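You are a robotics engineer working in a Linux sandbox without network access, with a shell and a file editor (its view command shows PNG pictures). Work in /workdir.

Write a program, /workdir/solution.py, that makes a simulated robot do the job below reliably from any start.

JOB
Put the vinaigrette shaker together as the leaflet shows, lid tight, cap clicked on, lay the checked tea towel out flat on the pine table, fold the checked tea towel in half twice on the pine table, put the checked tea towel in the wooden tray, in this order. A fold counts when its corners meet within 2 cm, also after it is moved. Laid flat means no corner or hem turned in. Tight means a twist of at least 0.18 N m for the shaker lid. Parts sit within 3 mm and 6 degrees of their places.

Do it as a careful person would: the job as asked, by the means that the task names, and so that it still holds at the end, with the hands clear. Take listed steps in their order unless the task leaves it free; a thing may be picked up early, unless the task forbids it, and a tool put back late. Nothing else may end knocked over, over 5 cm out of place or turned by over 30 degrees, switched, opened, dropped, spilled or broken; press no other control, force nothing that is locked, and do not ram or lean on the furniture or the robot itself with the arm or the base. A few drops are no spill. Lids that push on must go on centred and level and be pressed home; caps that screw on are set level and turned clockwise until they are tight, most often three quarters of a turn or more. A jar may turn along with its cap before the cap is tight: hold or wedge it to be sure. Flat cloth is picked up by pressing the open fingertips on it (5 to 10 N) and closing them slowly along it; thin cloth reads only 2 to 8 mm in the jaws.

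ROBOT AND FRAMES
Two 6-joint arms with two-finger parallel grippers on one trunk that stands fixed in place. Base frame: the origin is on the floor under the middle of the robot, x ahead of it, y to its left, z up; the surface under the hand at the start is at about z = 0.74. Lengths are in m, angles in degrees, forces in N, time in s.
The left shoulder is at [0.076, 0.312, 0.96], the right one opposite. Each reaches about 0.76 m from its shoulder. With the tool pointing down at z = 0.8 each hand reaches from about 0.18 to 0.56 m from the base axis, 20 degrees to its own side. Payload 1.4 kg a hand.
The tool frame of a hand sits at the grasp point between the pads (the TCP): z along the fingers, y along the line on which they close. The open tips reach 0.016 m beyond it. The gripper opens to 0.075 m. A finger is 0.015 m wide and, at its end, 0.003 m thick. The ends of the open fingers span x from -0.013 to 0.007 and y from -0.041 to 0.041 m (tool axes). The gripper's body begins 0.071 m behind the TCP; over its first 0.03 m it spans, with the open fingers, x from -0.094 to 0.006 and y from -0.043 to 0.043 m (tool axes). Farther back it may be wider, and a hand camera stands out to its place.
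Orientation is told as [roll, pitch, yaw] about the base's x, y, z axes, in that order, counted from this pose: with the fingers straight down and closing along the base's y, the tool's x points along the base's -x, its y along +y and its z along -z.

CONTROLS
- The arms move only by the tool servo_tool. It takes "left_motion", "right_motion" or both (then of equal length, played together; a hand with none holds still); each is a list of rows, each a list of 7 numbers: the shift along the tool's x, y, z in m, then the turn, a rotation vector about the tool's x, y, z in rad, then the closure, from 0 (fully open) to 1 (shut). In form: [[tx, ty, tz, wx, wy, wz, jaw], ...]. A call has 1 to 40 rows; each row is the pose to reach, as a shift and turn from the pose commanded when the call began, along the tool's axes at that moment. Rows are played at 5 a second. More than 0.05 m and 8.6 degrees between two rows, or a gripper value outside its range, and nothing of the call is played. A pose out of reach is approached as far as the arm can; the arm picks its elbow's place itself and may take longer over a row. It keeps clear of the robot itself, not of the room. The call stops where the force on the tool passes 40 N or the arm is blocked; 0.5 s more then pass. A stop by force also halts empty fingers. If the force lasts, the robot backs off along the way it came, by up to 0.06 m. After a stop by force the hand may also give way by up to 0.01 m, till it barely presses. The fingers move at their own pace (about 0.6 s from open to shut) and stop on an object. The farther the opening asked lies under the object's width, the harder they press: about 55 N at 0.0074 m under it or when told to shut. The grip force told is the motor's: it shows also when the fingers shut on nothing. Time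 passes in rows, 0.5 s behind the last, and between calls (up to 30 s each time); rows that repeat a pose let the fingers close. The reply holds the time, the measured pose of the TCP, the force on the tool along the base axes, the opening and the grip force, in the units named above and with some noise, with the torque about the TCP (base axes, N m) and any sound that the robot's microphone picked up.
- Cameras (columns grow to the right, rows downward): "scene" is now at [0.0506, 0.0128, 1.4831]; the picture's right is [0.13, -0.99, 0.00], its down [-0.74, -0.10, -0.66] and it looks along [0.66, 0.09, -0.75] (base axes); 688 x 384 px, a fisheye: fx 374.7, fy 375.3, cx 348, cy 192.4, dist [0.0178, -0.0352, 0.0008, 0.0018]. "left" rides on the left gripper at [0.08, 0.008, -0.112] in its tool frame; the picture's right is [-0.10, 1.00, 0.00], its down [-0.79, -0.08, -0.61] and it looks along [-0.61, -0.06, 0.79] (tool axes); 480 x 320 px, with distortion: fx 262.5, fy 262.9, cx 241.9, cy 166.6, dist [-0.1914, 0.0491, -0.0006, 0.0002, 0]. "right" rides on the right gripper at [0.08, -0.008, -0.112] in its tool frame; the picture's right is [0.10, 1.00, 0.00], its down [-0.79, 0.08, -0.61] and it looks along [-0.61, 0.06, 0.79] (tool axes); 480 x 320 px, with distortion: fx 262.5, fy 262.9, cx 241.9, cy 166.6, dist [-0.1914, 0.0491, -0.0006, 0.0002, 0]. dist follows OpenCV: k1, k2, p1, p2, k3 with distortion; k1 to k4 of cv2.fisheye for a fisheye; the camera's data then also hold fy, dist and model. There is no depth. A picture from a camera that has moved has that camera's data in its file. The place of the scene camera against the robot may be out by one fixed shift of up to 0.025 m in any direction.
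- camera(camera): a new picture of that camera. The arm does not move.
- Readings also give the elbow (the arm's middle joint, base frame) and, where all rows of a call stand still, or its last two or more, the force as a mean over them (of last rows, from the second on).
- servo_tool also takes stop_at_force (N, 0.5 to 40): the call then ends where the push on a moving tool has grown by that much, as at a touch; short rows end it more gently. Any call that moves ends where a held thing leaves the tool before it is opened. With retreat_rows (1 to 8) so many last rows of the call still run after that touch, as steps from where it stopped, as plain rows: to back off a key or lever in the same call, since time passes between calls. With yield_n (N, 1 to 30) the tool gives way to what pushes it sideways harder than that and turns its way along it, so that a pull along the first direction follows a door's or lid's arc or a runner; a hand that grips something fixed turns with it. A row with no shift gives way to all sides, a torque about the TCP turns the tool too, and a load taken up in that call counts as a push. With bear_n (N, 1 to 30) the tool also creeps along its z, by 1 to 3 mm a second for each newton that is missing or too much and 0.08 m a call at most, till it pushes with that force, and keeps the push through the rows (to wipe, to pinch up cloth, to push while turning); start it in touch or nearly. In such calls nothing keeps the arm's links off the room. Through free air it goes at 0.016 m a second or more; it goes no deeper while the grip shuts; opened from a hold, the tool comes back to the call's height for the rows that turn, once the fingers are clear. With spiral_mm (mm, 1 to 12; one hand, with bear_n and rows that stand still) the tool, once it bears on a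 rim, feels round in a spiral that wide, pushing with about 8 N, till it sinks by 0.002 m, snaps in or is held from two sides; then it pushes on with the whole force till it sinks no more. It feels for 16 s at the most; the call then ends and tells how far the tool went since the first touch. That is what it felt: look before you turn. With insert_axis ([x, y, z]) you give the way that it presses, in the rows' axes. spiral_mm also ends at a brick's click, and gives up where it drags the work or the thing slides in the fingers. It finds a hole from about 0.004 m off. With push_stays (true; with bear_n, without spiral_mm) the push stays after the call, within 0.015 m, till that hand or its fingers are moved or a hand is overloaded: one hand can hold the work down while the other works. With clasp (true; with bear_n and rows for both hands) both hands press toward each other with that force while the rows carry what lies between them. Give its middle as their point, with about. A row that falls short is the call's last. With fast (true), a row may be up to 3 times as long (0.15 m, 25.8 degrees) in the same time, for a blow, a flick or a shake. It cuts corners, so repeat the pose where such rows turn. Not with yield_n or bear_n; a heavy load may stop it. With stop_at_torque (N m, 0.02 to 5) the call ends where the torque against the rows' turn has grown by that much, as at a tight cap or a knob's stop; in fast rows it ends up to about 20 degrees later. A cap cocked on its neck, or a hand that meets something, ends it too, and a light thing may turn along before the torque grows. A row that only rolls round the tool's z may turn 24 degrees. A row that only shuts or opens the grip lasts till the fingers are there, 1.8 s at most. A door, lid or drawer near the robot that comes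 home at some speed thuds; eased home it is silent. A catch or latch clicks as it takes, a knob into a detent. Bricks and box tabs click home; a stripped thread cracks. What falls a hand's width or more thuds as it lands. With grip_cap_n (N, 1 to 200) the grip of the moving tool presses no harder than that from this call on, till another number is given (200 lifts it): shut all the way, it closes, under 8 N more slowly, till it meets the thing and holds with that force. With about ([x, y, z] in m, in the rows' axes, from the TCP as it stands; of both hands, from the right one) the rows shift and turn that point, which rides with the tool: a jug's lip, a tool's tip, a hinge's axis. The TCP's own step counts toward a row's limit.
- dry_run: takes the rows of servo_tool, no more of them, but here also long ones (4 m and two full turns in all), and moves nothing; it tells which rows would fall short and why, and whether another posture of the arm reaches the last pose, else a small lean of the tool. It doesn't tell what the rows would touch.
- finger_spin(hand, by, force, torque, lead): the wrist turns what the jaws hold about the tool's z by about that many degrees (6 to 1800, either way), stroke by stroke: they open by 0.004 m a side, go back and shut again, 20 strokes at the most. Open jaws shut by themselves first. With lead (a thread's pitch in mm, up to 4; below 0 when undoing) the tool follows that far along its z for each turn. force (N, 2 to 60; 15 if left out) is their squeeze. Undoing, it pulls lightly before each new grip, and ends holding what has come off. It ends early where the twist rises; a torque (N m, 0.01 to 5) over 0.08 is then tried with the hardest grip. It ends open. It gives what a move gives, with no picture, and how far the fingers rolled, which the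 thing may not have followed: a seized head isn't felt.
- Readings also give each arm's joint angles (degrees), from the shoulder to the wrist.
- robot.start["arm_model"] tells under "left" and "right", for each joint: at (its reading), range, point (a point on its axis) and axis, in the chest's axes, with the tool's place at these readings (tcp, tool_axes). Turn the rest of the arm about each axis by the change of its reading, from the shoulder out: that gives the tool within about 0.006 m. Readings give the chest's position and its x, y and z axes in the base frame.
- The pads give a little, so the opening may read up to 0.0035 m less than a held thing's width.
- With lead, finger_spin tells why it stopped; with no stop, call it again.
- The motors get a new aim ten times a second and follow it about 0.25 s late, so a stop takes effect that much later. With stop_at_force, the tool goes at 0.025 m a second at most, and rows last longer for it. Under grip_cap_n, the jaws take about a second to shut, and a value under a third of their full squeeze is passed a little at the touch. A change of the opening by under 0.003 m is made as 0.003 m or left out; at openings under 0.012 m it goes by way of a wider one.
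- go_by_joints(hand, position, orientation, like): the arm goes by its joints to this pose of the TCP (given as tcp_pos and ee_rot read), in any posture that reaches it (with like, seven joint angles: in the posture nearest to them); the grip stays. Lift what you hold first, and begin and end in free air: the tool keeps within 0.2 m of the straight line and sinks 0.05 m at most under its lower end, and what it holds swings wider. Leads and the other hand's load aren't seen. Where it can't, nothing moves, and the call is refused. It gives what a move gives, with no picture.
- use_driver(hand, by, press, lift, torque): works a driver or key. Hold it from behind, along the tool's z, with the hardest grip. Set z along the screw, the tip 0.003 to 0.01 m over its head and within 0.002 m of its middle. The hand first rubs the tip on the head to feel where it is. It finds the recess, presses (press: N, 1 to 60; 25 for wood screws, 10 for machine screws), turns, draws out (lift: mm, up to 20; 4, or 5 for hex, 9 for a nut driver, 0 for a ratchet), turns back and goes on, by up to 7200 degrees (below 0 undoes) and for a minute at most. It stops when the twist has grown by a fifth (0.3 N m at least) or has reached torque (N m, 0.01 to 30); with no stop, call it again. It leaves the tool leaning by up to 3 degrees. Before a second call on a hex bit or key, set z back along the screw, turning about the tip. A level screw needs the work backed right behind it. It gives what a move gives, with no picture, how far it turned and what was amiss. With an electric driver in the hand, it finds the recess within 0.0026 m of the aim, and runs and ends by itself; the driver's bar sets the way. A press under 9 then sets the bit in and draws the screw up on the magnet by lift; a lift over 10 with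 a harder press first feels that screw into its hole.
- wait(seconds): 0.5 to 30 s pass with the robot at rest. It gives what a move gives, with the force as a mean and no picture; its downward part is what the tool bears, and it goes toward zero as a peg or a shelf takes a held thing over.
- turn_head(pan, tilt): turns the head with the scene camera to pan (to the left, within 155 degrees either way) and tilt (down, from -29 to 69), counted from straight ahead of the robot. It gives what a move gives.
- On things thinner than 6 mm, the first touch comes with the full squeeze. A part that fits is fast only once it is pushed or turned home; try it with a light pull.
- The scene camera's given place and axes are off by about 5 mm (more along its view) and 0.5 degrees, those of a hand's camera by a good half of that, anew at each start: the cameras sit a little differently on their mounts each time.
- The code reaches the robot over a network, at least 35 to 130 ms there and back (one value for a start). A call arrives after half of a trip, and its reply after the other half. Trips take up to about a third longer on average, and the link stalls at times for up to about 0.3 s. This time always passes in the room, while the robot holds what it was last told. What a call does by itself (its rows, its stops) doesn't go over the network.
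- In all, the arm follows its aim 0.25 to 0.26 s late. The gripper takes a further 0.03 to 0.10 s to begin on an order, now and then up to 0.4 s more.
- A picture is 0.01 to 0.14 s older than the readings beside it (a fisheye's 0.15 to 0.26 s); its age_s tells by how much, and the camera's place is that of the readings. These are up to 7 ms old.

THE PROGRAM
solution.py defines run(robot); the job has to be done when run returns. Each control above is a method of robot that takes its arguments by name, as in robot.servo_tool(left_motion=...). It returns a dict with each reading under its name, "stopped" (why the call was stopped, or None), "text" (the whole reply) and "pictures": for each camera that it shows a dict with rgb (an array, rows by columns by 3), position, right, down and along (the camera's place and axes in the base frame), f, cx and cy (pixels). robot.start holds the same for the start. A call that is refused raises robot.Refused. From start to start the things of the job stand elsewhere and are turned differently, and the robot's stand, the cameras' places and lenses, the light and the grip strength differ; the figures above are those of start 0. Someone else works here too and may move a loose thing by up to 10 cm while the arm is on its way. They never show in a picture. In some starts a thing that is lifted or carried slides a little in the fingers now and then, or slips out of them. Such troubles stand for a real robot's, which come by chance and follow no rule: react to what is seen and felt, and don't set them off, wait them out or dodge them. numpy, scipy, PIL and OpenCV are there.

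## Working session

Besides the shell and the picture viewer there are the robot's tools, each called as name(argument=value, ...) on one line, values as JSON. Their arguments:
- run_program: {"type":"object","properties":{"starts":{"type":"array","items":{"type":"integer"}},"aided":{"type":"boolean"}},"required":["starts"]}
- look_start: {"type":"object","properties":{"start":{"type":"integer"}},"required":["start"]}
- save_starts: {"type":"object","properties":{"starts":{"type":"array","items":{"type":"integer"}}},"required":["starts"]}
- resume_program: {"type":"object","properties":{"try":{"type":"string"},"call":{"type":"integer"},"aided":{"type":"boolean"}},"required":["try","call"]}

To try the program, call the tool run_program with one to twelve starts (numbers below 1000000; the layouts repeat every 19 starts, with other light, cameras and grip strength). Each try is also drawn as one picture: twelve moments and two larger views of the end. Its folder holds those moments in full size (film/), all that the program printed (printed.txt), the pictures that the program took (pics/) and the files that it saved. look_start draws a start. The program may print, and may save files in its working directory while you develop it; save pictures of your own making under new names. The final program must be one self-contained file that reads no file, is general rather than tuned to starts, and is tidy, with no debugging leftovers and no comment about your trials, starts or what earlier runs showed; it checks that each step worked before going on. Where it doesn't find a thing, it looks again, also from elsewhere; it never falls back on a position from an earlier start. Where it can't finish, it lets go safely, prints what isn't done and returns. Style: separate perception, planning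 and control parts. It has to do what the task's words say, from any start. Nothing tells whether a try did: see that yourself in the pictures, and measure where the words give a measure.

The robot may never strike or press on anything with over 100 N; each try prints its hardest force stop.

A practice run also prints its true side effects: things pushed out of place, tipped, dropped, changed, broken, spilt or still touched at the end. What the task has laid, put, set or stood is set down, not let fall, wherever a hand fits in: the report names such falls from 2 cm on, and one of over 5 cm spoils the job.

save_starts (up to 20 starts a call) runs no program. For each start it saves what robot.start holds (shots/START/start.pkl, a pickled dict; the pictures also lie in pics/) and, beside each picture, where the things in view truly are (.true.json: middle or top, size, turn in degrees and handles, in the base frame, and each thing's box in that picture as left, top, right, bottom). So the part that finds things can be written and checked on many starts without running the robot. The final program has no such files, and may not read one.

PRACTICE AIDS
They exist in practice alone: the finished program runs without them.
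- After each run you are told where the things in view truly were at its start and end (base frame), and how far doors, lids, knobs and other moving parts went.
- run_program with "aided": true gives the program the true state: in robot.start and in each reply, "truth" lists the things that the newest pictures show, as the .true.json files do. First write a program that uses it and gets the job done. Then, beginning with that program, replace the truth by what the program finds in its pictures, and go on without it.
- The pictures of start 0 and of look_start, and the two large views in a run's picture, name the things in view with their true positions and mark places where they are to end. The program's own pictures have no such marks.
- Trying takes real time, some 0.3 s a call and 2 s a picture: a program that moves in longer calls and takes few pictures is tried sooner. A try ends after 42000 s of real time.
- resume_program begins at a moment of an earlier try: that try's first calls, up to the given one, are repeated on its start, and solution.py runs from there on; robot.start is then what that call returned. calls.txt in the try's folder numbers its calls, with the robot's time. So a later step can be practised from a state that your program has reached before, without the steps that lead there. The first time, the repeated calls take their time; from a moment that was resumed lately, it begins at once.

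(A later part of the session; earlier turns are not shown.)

```bash
cd /workdir/dev; for s in 154 166; do grep -A14 "\] flat [0-9]" ../runs/109_start$s/trace.txt | cut -c1-170 | head -32; done; cat src/52_shaker.py
```

```text
[281] flat 615 1 [2 16 8 1] [491 350 492 353] [604 604] 0.99
[283] ridge left [-4, -1, 0] 0
[284] settle [(3.2)]
[285] settle [(1.8)]
[286] settle [(1.0)]
[289] pressed [([2, 1, 1], (10.4))]
[290] level [[-25, -7]]
[293] pinched [('left', 0.0026, -7, 28, 'holds c1 at [  4. 203.  11.]')]
[295] aim right [ 0.6 -1.1  3.1 -1.  -0.1 -0.5]
[296] ridge right None None
[296] TROUBLE the towel is not where it was take_across
[300] carry 0.23 [(25, 2, -7, 0)]
[307] laid 0 open 0.22 top 0.786 [ 0.418 -0.086  0.762] [ 0.443 -0.085  0.765] [0.402 0.005 0.741] [ 0.454 -0.169  0.741]
[307] checkpoint blaid0
[335] flat 745 2 [4 1 1 1] [489 356 489 352] [609 597] 0.98
[337] ridge left [12, -5, 0] 0
[337] TROUBLE a pose is out of the left arm's reach take_across
[343] laid 0 open 0.98 top 0.75 [ 0.594 -0.344  0.744] [0.555 0.143 0.741] [0.2   0.121 0.741] [ 0.243 -0.366  0.741]
[343] checkpoint blaid0
[343] flat? 116 [360, 503] [353, 492] 6 [1, 1, 1, 1] 4 216 sides [489, 356, 489, 352] diag [609, 597] open 0.98 top 0.75
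[346] pressed [([-6, 15, 8], (5.6)), ([-4, -6, -1], (3.9))]
[349] pressed [([-9, 3, 9], (6.4)), ([-1, -2, 0], (5.4))]
[350] pulled [([-9, 2, 6], array([0.92, 1.14, 6.68])), ([-7, -9, -3], array([-5.89,  0.22,  3.88]))]
[353] patted ['right', 'left']
[356] pressed [([1, -7, 1], (4.0)), ([-1, -8, 4], (8.5))]
[357] aim right [ 0.   0.8 -3.   1.5  1.2 -0.2]
[360] pressed [([2, -7, 1], (6.8)), ([0, -2, 3], (5.8))]
[361] pulled [([2, -7, -3], array([-1.74,  3.13,  8.61])), ([-3, 6, -1], array([-5.9 ,  1.65,  6.09]))]
[364] patted ['left', 'right']
--
[366] flat 817 2 [5 1 1 1] [494 351 494 350] [612 600] 0.99
[368] ridge left [5, -6, 0] -1
[369] settle [(8.8)]
[370] aim left [ 0.4 -2.6  6.6 -3.3  0.  -0.2]
[370] settle [(7.2)]
[371] settle [(0.4)]
[372] settle [(0.4)]
[375] pressed [([0, 2, 2], (11.4))]
[376] level [[-12, 2]]
[379] pinched [('left', 0.002, 5, 28, 'holds c3 at [  -8. -214.  -32.]')]
[381] aim right [-0.2 -0.2  3.1 -1.6 -1.3 -1.8]
[382] ridge right [1, -2, 0] -1
[383] settle [(1.8)]
[384] settle [(2.7)]
[385] settle [(2.5)]


def holds(arm, kind):
    return 1.6 * kind.radius - 0.003 < arm.opening < 2 * kind.radius + 0.004


class PartHandler:
    """Finds, carries and sets down the shaker's parts with the left hand."""

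    def __init__(self, rig, layout, views):
        self.rig, self.arm, self.layout = rig, rig.left, layout
        self.parts = find_parts((BOTTLE, STRAINER, LID, CAP), views, layout)
        self.held, self.taken_at = None, None

    def room(self, *without):
        return Room(self.layout, [part for kind, part in self.parts.items() if kind not in without])

    def shot(self):
        return Cues(self.rig.look(self.arm), self.layout)

    def shots_of(self, part):
        shots = []
        for pose in close_viewpoints(self.arm, part, self.room()):
            self.rig.travel(self.arm, pose, hold=3, gap=WIDEST)
            shots.append(self.shot())
        return shots

    def search(self, kind):
        """Looks for a part all over the table, then from other places."""
        views = []
        for wide in (False, True):
            for pose in search_viewpoints(self.arm, self.layout.board, wide):
                self.rig.travel(self.arm, pose, hold=3)
                views.append(self.rig.look(self.arm))
            park(self.rig, self.arm)
            views.append(self.rig.look())
            others = [part for part in self.parts.values() if part.pose.p[2] < TABLE + 0.05]
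            found = find_parts([kind], views, self.layout, others)
            if found:
                return found[kind]
        raise Trouble(f"the {kind.name} is not to be found")

    def locate(self, kind):
        """Measures a loose part from close by, and searches for it if it is not where it was."""
        for _ in range(3):
            part = self.parts.pop(kind, None) or self.search(kind)
            part, support = fit_any_way(part, self.shots_of(part), self.layout.board)
            trace("located", kind.name, support, part.middle, part.tilt, verdict(part))  #DBG
            if support > kind.doubt:
                self.parts[kind] = part
                return part
        raise Trouble(f"the {kind.name} cannot be made out")

    def grasp(self, kind, pose):
        """Takes hold of a part with the tool at this pose, after a last look at it."""
        rig, arm, part = self.rig, self.arm, self.parts[kind]
        if pose is None:
            raise Trouble(f"there is no way to take the {kind.name}")
        rig.travel(arm, pose.raised(0.04), hold=3, gap=gap_for(kind))
        spread = vec(4, 4, 4 if 60 < part.tilt < 120 else 2 if kind is SHAKER else 0.5, 1, 1)
        seen, support = fit_part(part, [self.shot()], spread, (8, 5, 3, 2))
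        shift = at_height(seen.middle - part.middle, 0)
        trace("last look", support, (seen.middle - part.middle) * 1000)  #DBG
        if support < 0.7 * kind.doubt or norm(shift) > 0.01:
            raise Trouble(f"the {kind.name} is no longer where it was")
        pose = pose.shifted(shift)
        rig.straight({arm: pose.raised(0.006)}, pace=0.012)
        rig.settle({arm: pose.raised(0.006)}, within=0.0025)
        rig.straight({arm: pose}, least=3)
        grip = grip_on(part, arm.pose.shifted(-shift))
        rig.grip([arm], 2 * kind.radius, rows=7, hold=0, grip_cap_n=GRASPS[kind].force)
        rig.grip([arm], 0, hold=5)
        trace("gripped", arm.opening, (arm.pose.p - pose.p) * 1000)  #DBG
        if not holds(arm, kind):
            self.let_go(kind)
            raise Trouble(f"the {kind.name} is not in the fingers as it should be")
        self.held, self.taken_at = Part(kind, grip), pose
        del self.parts[kind]

    def pick(self, kind, pose):
        self.grasp(kind, pose)
        self.rig.straight({self.arm: self.arm.target.raised(0.04)}, pace=0.012)

    def in_hand(self, hand=None):
        return Part(self.held.kind, (hand or self.arm.pose).then(self.held.pose))

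    def measure_held(self, shot):
        """Brings the place of the held part in the fingers up to date."""
        part = self.in_hand(shot.view.hand)
        seen, support = fit_held(part, shot)
        trace("held", support, shot.view.hand.to_local(seen.middle) * 1000, angle_between(seen.axis, part.axis), verdict(seen))  #DBG
        if support > 0.7 * part.kind.doubt:
            self.held = Part(part.kind, shot.view.hand.inverse().then(seen.pose))

    def carry(self, goal, target=None, roll=None):
        """Brings the held part over its goal, which lies on the part `target` if one is given.

        Looks at both there and returns the tool's pose that sets it down.
        """
        kind, room = self.held.kind, self.room(target.kind) if target else self.room()
        for rise in (0.06 if target else 0.03, None):
            pose = plan_placing(self.arm, self.held.pose, goal, room, roll)
            if pose is None:
                raise Trouble(f"there is no way to set the {kind.name} down")
            if rise is None:
                return pose
            roll = self.arm.joints_for(pose)[5]
            self.rig.travel(self.arm, overhead(self.arm, pose, pose.p[2] + rise), hold=3)
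            shot = self.shot()
            self.measure_held(shot)
            if target:
                shot.hide(self.in_hand(shot.view.hand))
                seen, support = fit_part(target, [shot], vec(3, 3, 0.3, 0.1, 0.1), (8, 5, 3, 2))
                shift = at_height(seen.middle - target.middle, 0)
                trace("target", support, shift * 1000, verdict(seen))  #DBG
                if support < 0.6 * target.kind.doubt or norm(shift) > 0.01:
                    raise Trouble(f"the {target.kind.name} is no longer where it was")
                goal = Part(kind, goal.pose.shifted(shift))

    def lower(self, pose, force, above=0.012):
        """Goes down through a pose till the tool bears on something. Returns its height over the pose."""
        rig, arm = self.rig, self.arm
        rig.straight({arm: pose.raised(above)}, pace=0.012)
        rig.settle({arm: pose.raised(above)})
        for height in np.arange(above - 0.004, -0.02, -0.004):
            rig.straight({arm: pose.raised(height)}, pace=0.004, free=False)
            if arm.force[2] > force:
                break
        trace("lowered", (arm.pose.p - pose.p) * 1000, arm.force)  #DBG
        return arm.pose.p[2] - pose.p[2]

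    def push(self, force):
        """Presses straight down from where the tool bears."""
        arm = self.arm
        here = arm.target.raised(arm.pose.p[2] - arm.target.p[2]) if not arm.load.any() else arm.target
        self.rig.follow({arm: [here]}, push={arm: -UP * force}, least=4)
        if (lacking := force - arm.force[2]) > 4:
            self.rig.follow({arm: [here]}, push={arm: -UP * (force + min(lacking, 10))}, least=2, free=False)
        trace("pushed", (arm.pose.p - here.p) * 1000, arm.force)  #DBG

    def slip_on(self, pose, above):
        """Lowers the held part over a neck; where it catches on the rim, tries a little aside."""
        for ahead, aside in ((0, 0), (1, 0), (-1, 0), (0, 1), (0, -1)):
            shift = at_height(pose.R @ vec(ahead, aside, 0), 0) * 0.0025
            if self.lower(pose.shifted(shift), 5, above) < 0.006:
                return
        raise Trouble(f"the {self.held.kind.name} catches on the rim")

    def let_go(self, kind):
        rig, arm = self.rig, self.arm
        if self.held:
            self.parts[kind], self.held = self.in_hand(), None
        rig.relax(arm)
        rig.grip([arm], gap_for(kind), rows=3)
        rig.straight({arm: leant_into_reach(arm, arm.target.backed(0.03).raised(0.015), 1) or arm.target}, pace=0.012)

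    def put(self, goal, roll=None):
        """Sets the held part down on the table or the board."""
        self.lower(self.carry(goal, roll=roll), 4)
        part = self.in_hand()
        self.let_go(goal.kind)
        self.parts[goal.kind] = resting(part if goal.fallen else part_at(goal.kind, part.middle), at_height(part.middle, goal.surface()[:, 2].min()))

    def upright(self, kind):
        """Measures a loose part, and first stands it up if it has fallen."""
        for _ in range(5):
            part = self.locate(kind)
            if not part.fallen:
                return part
            move = plan_raising(self.arm, part, self.room(kind))
            self.pick(kind, move and move.grasp)
            self.put(move.goal, self.arm.joints_for(move.placing)[5])
        raise Trouble(f"the {kind.name} does not stay upright")

    def put_back(self):
        """Sets the held part down on a free place: upright if that can be done, else as it was taken."""
        kind, room = self.held.kind, self.room()
        self.rig.travel(self.arm, overhead(self.arm, self.arm.target))
        try:
            self.put(standing(kind, plan_site(self.arm, room, self.in_hand())))
        except Dropped:
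            raise
        except Trouble:
            self.rig.travel(self.arm, self.taken_at.raised(0.03))
            self.lower(self.taken_at, 4)
            self.let_go(kind)


class ShakerJob(PartHandler):
    """Assembles the shaker; the right hand holds the bottle for the last twist."""

    TIGHT = 0.28

    def steps(self):
        return [("put the strainer in", self.insert_strainer), ("put the lid on", self.start_lid),
                ("tighten the lid", self.tighten_lid), ("click the cap on", self.fit_cap)]

    def free_hands(self):
        """Sets down whatever is held, so that a step can be begun again."""
        rig, arm = self.rig, self.arm
        if rig.right.gap < WIDEST:
            self.release_bottle()
        if self.held and holds(arm, self.held.kind):
            with contextlib.suppress(Dropped):
                self.put_back()
        self.held = None
        rig.grip([arm], WIDEST)
        rig.travel(arm, parking(arm))

    def base(self, kind, leeway=1.0):
        """The bottle with what is on it so far, standing level within `leeway` of a good site, and freshly measured."""
        for _ in range(2):
            base = self.upright(kind)
            site = plan_site(self.arm, self.room(kind), base)
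            if base.tilt < 5 and norm(base.pose.p - site) < leeway:
                return base
            self.pick(kind, plan_grasp(self.arm, base, self.room(kind)))
            self.put(standing(kind, site))
            leeway = 1.0
        raise Trouble(f"the {kind.name} does not stand")

    def join(self, base, part, whole):
        """Takes note that a part has become one with its base."""
        del self.parts[base.kind], self.parts[part.kind]
        self.parts[whole] = standing(whole, at_height(part.pose.p, base.pose.p[2]))

    def bring(self, seat, target, roll=None):
        """Fetches a part and returns the tool's pose that seats it, with the part held over that."""
        part = self.upright(seat.kind)
        self.pick(seat.kind, plan_grasp(self.arm, part, self.room(seat.kind)))
        return self.carry(seat, target, roll)

    def inspect(self, seat):
        """The part that was fitted to this seat, with how far it lies off: sideways and upward."""
        self.parts.pop(seat.kind, None)
        part, support = fit_part(seat, self.shots_of(seat), vec(6, 6, 5, 10, 10))
        offset = part.middle - seat.middle
        trace("inspected", seat.kind.name, support, offset * 1000, part.tilt, verdict(part))  #DBG
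        if support < 0.85 * seat.kind.doubt:
            raise Trouble(f"the {seat.kind.name} is not on the shaker")
        self.parts[seat.kind] = part
        return part, norm(offset[:2]), offset[2]

    def press(self, part, force, gap):
        """Presses a fitted part with the fingertips, one of them on its higher side."""
        arm = self.arm
        out = arm.outward(part.top)
        yaw = out + wrap(bearing(part.axis) + 90 - out, 180) * (part.tilt > 3)
        pose = reaching(arm, part.top, yaw).backed(0.016)
        self.rig.travel(arm, pose.raised(0.025), gap=gap, grip_cap_n=10)
        self.lower(pose, 4)
        self.push(force)
        self.rig.relax(arm)
        self.rig.straight({arm: pose.raised(0.03)}, pace=0.012)

    def press_home(self, seat, forces, gap):
        for force in (*forces, None):
            part, aside, above = self.inspect(seat)
            if aside < 0.004 and above < (0.0018 if force else 0.0035) and part.tilt < 5:
                return part
            if force is None or aside > 0.01:
                raise Trouble(f"the {seat.kind.name} does not go home")
            self.press(part, force, gap)

    def insert_strainer(self):
        bottle = self.base(BOTTLE, 0.02)
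        seat = standing(STRAINER, bottle.at(STRAINER_SEAT))
        self.lower(self.bring(seat, bottle), 5, above=0.017)
        self.let_go(STRAINER)
        self.join(bottle, self.press_home(seat, (14, 20, 25), 0.026), OPEN_SHAKER)

    def run_down(self):
        """One stroke of the held lid, pressed so that the bottle does not turn along."""
        rig, arm = self.rig, self.arm
        self.push(18)
        z0 = arm.pose.p[2]  #DBG
        rig.follow({arm: screwing(arm, self.in_hand(arm.target).middle, 2 * STROKE) or [arm.target]}, push={arm: -UP * 18})
        trace("stroke", (arm.pose.p[2] - z0) * 1000, arm.q[5], arm.force, arm.torque)  #DBG
        self.let_go(self.held.kind)

    def start_lid(self):
        bottle = self.base(OPEN_SHAKER)
        seat = standing(LID, bottle.at(LID_SEAT + 1.5 * THREAD_PITCH))
        self.slip_on(self.bring(seat, bottle, -STROKE), 0.024)
        self.run_down()
        lid, _, above = self.inspect(seat)
        if above > 0.003 or lid.tilt > 6:
            raise Trouble("the lid sits cocked")
        self.join(bottle, lid, SHAKER)

    def take_by_lid(self):
        point = self.base(SHAKER).at(GRASPS[SHAKER].height + 0.002)
        self.grasp(SHAKER, screwing_grasp(self.arm, point))

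    def tighten_lid(self):
        """Runs the lid down, then lifts the shaker to where the right hand can hold the bottle."""
        rig, left, right = self.rig, self.rig.left, self.rig.right
        self.take_by_lid()
        self.run_down()
        self.take_by_lid()
        rig.straight({left: left.target.raised(0.04)}, pace=0.012)
        rig.travel(left, screwing_grasp(left, MEETING))
        hold = bottle_hold(right, self.in_hand())
        rig.follow({right: [hold.backed(0.07).raised(0.06), hold.backed(0.07)]}, gap=WIDEST)
        rig.straight({right: hold}, pace=0.015)
        rig.grip([right], 0, hold=7, grip_cap_n=40)
        trace("holding", right.opening, right.force, left.force, left.torque, right.torque)  #DBG
        if not holds(right, BOTTLE):
            raise Trouble("the right hand has not got hold of the bottle")
        tight = any(self.twist(regrip) for regrip in (False, True, True))
        self.release_bottle()
        self.put(standing(SHAKER, plan_stand(left, self.room())))
        if not tight:
            raise Trouble("the lid does not come tight")

    def twist(self, regrip):
        """Turns the lid in small steps against the right hand. Tells whether both felt it come tight."""
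        rig, left, right = self.rig, self.rig.left, self.rig.right
        if regrip:
            rig.grip([left], WIDEST, rows=2)
            rig.follow({left: screwing(left, self.in_hand(left.target).middle, -STROKE - left.q[5])})
            rig.grip([left], 0, hold=7)
        idle = np.array([left.torque[2], -right.torque[2]])
        while poses := screwing(left, self.in_hand(left.target).middle, 5):
            rig.follow({left: poses}, free=False)
            twist = np.array([left.torque[2], -right.torque[2]]) - idle
            trace("twist", left.q[5], twist, level=1 if twist.max() > 0.15 else 2)  #DBG
            if twist.min() > self.TIGHT:
                rig.follow({left: screwing(left, self.in_hand(left.target).middle, -4)}, free=False)
                return True
        return False

    def release_bottle(self):
        rig, right = self.rig, self.rig.right
        rig.grip([right], WIDEST, rows=3)
        rig.straight({right: right.target.backed(0.07)}, pace=0.015)
        rig.follow({right: [right.target.raised(0.06), parking(right)]})

    def fit_cap(self):
        shaker = self.base(SHAKER)
        seat = standing(CAP, shaker.at(CAP_SEAT))
        self.slip_on(self.bring(seat, shaker), 0.02)
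        self.rig.sounds.clear()
        for force in (12, 18, 24, 30):
            clicked = self.clicked()
            self.push(force)
            if clicked:
                break
        self.let_go(CAP)
        cap, aside, above = self.inspect(seat)
        if aside < 0.004 and not self.clicked():
            self.press(cap, 33, 0.0)
            cap, aside, above = self.inspect(seat)
        if aside > 0.004 or above > 0.003 and not self.clicked():
            raise Trouble("the cap does not go home")
        self.join(shaker, cap, SHAKER)

    def clicked(self):
        return any("snap" in sound or "click" in sound for sound in self.rig.sounds)
```

```bash
cd /workdir/dev; cat > c7.py <<'EOF'
from env import *
L=load_log('109_start154'); arms,se,(layout,*_)=unplain(pickle.loads(L['states']['aflat'][1]))
S=Sheet(Cloth([v for v in L['views'] if v.call==281][0],layout),0); v=[v for v in L['views'] if v.call==296][0]; p=S.at(S.size[0]/2,0); c=Cloth(v,layout,patch(p))
print(p,len(c.checks),cKDTree(c.checks).query(S.weave.points)[0].min() if len(c.checks) else 0)
a=v.from_above(v.rgb,patch(p)); a[c.mask&~grown(c.mask,-1)]=(0,255,0); show([v.rgb,cv2.resize(a,(480,320))],2)
EOF
python3 c7.py; for s in 114 118; do echo $s; grep -B32 -A12 -m1 TROUBLE ../runs/105_start$s/trace.txt | grep -v settle | cut -c1-150; done
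```

```text
[ 0.57  -0.005  0.74 ] 4 0.006732927034594348
114
[3] tray 0.8294
[33] calibrated [  0.2   0.3   0.5   2.3   0.3   1.3  11.   -1.1   1.1  -1.    2.6   4.4  -0.3  -0.   -0.1   0.2   1.3   0.2  -1.3   1.1  -0.5  -1.7  
   0.1   1.2  -0.3  17.2  -8.7  -2.5  15.8 -18.4   0.2] [[112, 106], [95, 82, 80, 101, 103, 94], [29, 33, 55, 68, 56, 73, 65, 61]]
[33] find lid 0.7906 0.85 [0.336 0.305 0.766] 6.16e-05
[33] find strainer 0.4071 0.259 [ 0.536 -0.282  0.75 ] 170.2
[33] find strainer 0.3656 0.8792 [0.476 0.252 0.753] 19.66
[33] find strainer 0.3601 0.2335 [ 0.272 -0.069  0.748] 171.5
[33] find bottle 0.5435 0.609 [0.379 0.211 0.807] 0.0006462
[33] find bottle 0.3983 0.2317 [0.398 0.24  0.774] 89.24
[33] find bottle 0.3389 0.6074 [0.379 0.211 0.807] 0.0006941
[33] find cap 0.8844 0.9725 [0.276 0.162 0.753] 22.88
[33] checkpoint cal
[37] located bottle 0.4769 [0.379 0.21  0.807] 0.0006801 err [-0.5  1.3  0.4] t0/0
[39] last look 0.5276 [-1.921 -0.673  0.143]
[43] gripped 0.0545 [ 1.205  0.502 -0.058]
[46]    > stopped in row 9 (left hand): the held thing left the tool; the commanded pose is now the measured one
[46] TROUBLE put the strainer in stopped in row 9 (left hand): the held thing left the tool; the comman
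[59] find bottle 0.6135 0.2241 [0.278 0.036 0.8  ] 4.248e-05
[59] find bottle 0.5215 0.2011 [0.275 0.035 0.8  ] 9.214e-05
[59] find bottle 0.402 0.2769 [0.228 0.032 0.8  ] 3.016e-05
[63] located bottle 0.1665 [0.275 0.036 0.8  ] 0.000183 err [ 9.5  2.6 32. ] t0/90
[73] find bottle 0.6158 0.2162 [0.292 0.035 0.8  ] 0.0001951
[73] find bottle 0.5264 0.7633 [0.264 0.034 0.767] 88.26
[73] find bottle 0.413 0.2573 [0.229 0.034 0.8  ] 7.734e-05
[77] located bottle 0.5636 [0.264 0.032 0.769] 89.04 err [-1.3 -0.8  1. ] t89/90
[79] last look 0.5291 [-2.559  1.168 -0.578]
[83] gripped 0.0545 [-1.474 -0.866 -0.782]
[87] held 0.4954 [-10.333  -0.21    1.559] 3.642 err [-6.3 -0.2 -0. ] t85/84
118
[276] gripped 0.0286 [-4.934  3.851 -1.055]
[280] held 0.644 [-6.64   0.105 12.321] 0.4051 err [-3.7  1.2 -1. ] t1/31
[280] target 0.8771 [-0.409  2.162  0.   ] err [-2.2  2.2  0.8] t0/0
[289] lowered [-3.017 -0.624 15.356] [1.28 0.23 6.49]
[296] lowered [-2.285 -0.196 15.29 ] [1.93 0.42 7.56]
[305] lowered [0.503 0.842 3.983] [ 1.8  -1.02  7.49]
[307] pushed [ 0.195  0.749 -0.865] [ 0.18 -1.58  9.36]
[309] pushed [-0.402  0.433 -2.213] [ 0.71 -1.21 17.03]
[311] pushed [-0.402  0.624 -3.186] [ 0.52 -0.87 22.39]
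[313] pushed [-2.3    0.202 -6.51 ] [ 1.21 -0.73 27.76]
[321] inspected cap 0.7116 [4.731 2.009 4.438] 13.88 err [-1.   1.  -0.9] t14/32
[321] TROUBLE click the cap on the cap does not go home
[327] located shaker 0.6585 [0.371 0.449 0.811] 0.0001983 err [-2.2  0.9  0.5] t0/0
[331] located cap 0.3059 [0.367 0.439 0.756] 131.6 err [ -10.5   -9.3 -128.4] t132/32
[341] find cap 0.5532 0.5442 [ 0.322 -0.114  0.756] 66.94
[341] find cap 0.3409 0.5092 [ 0.417 -0.22   0.748] 9.697e-06
[341] find cap 0.3111 0.5826 [ 0.487 -0.155  0.755] 108
[345] located cap 0.4824 [ 0.324 -0.119  0.756] 60.33 err [ -54.  -567.4 -128.1] t60/32
[356] find cap 0.5146 0.505 [ 0.325 -0.119  0.754] 91.28
[356] find cap 0.3837 0.5079 [ 0.467 -0.217  0.749] 2.662e-05
[356] find cap 0.3317 0.5621 [ 0.65  -0.281  0.748] 3.52e-06
[360] located cap 0.4266 [ 0.322 -0.117  0.755] 80.34 err [ -56.1 -565.3 -129.2] t80/32
[360] TROUBLE click the cap on the cap cannot be made out
[362] aim left [ 0.6 -1.1  5.5 -1.8  0.2 -0.1]
```

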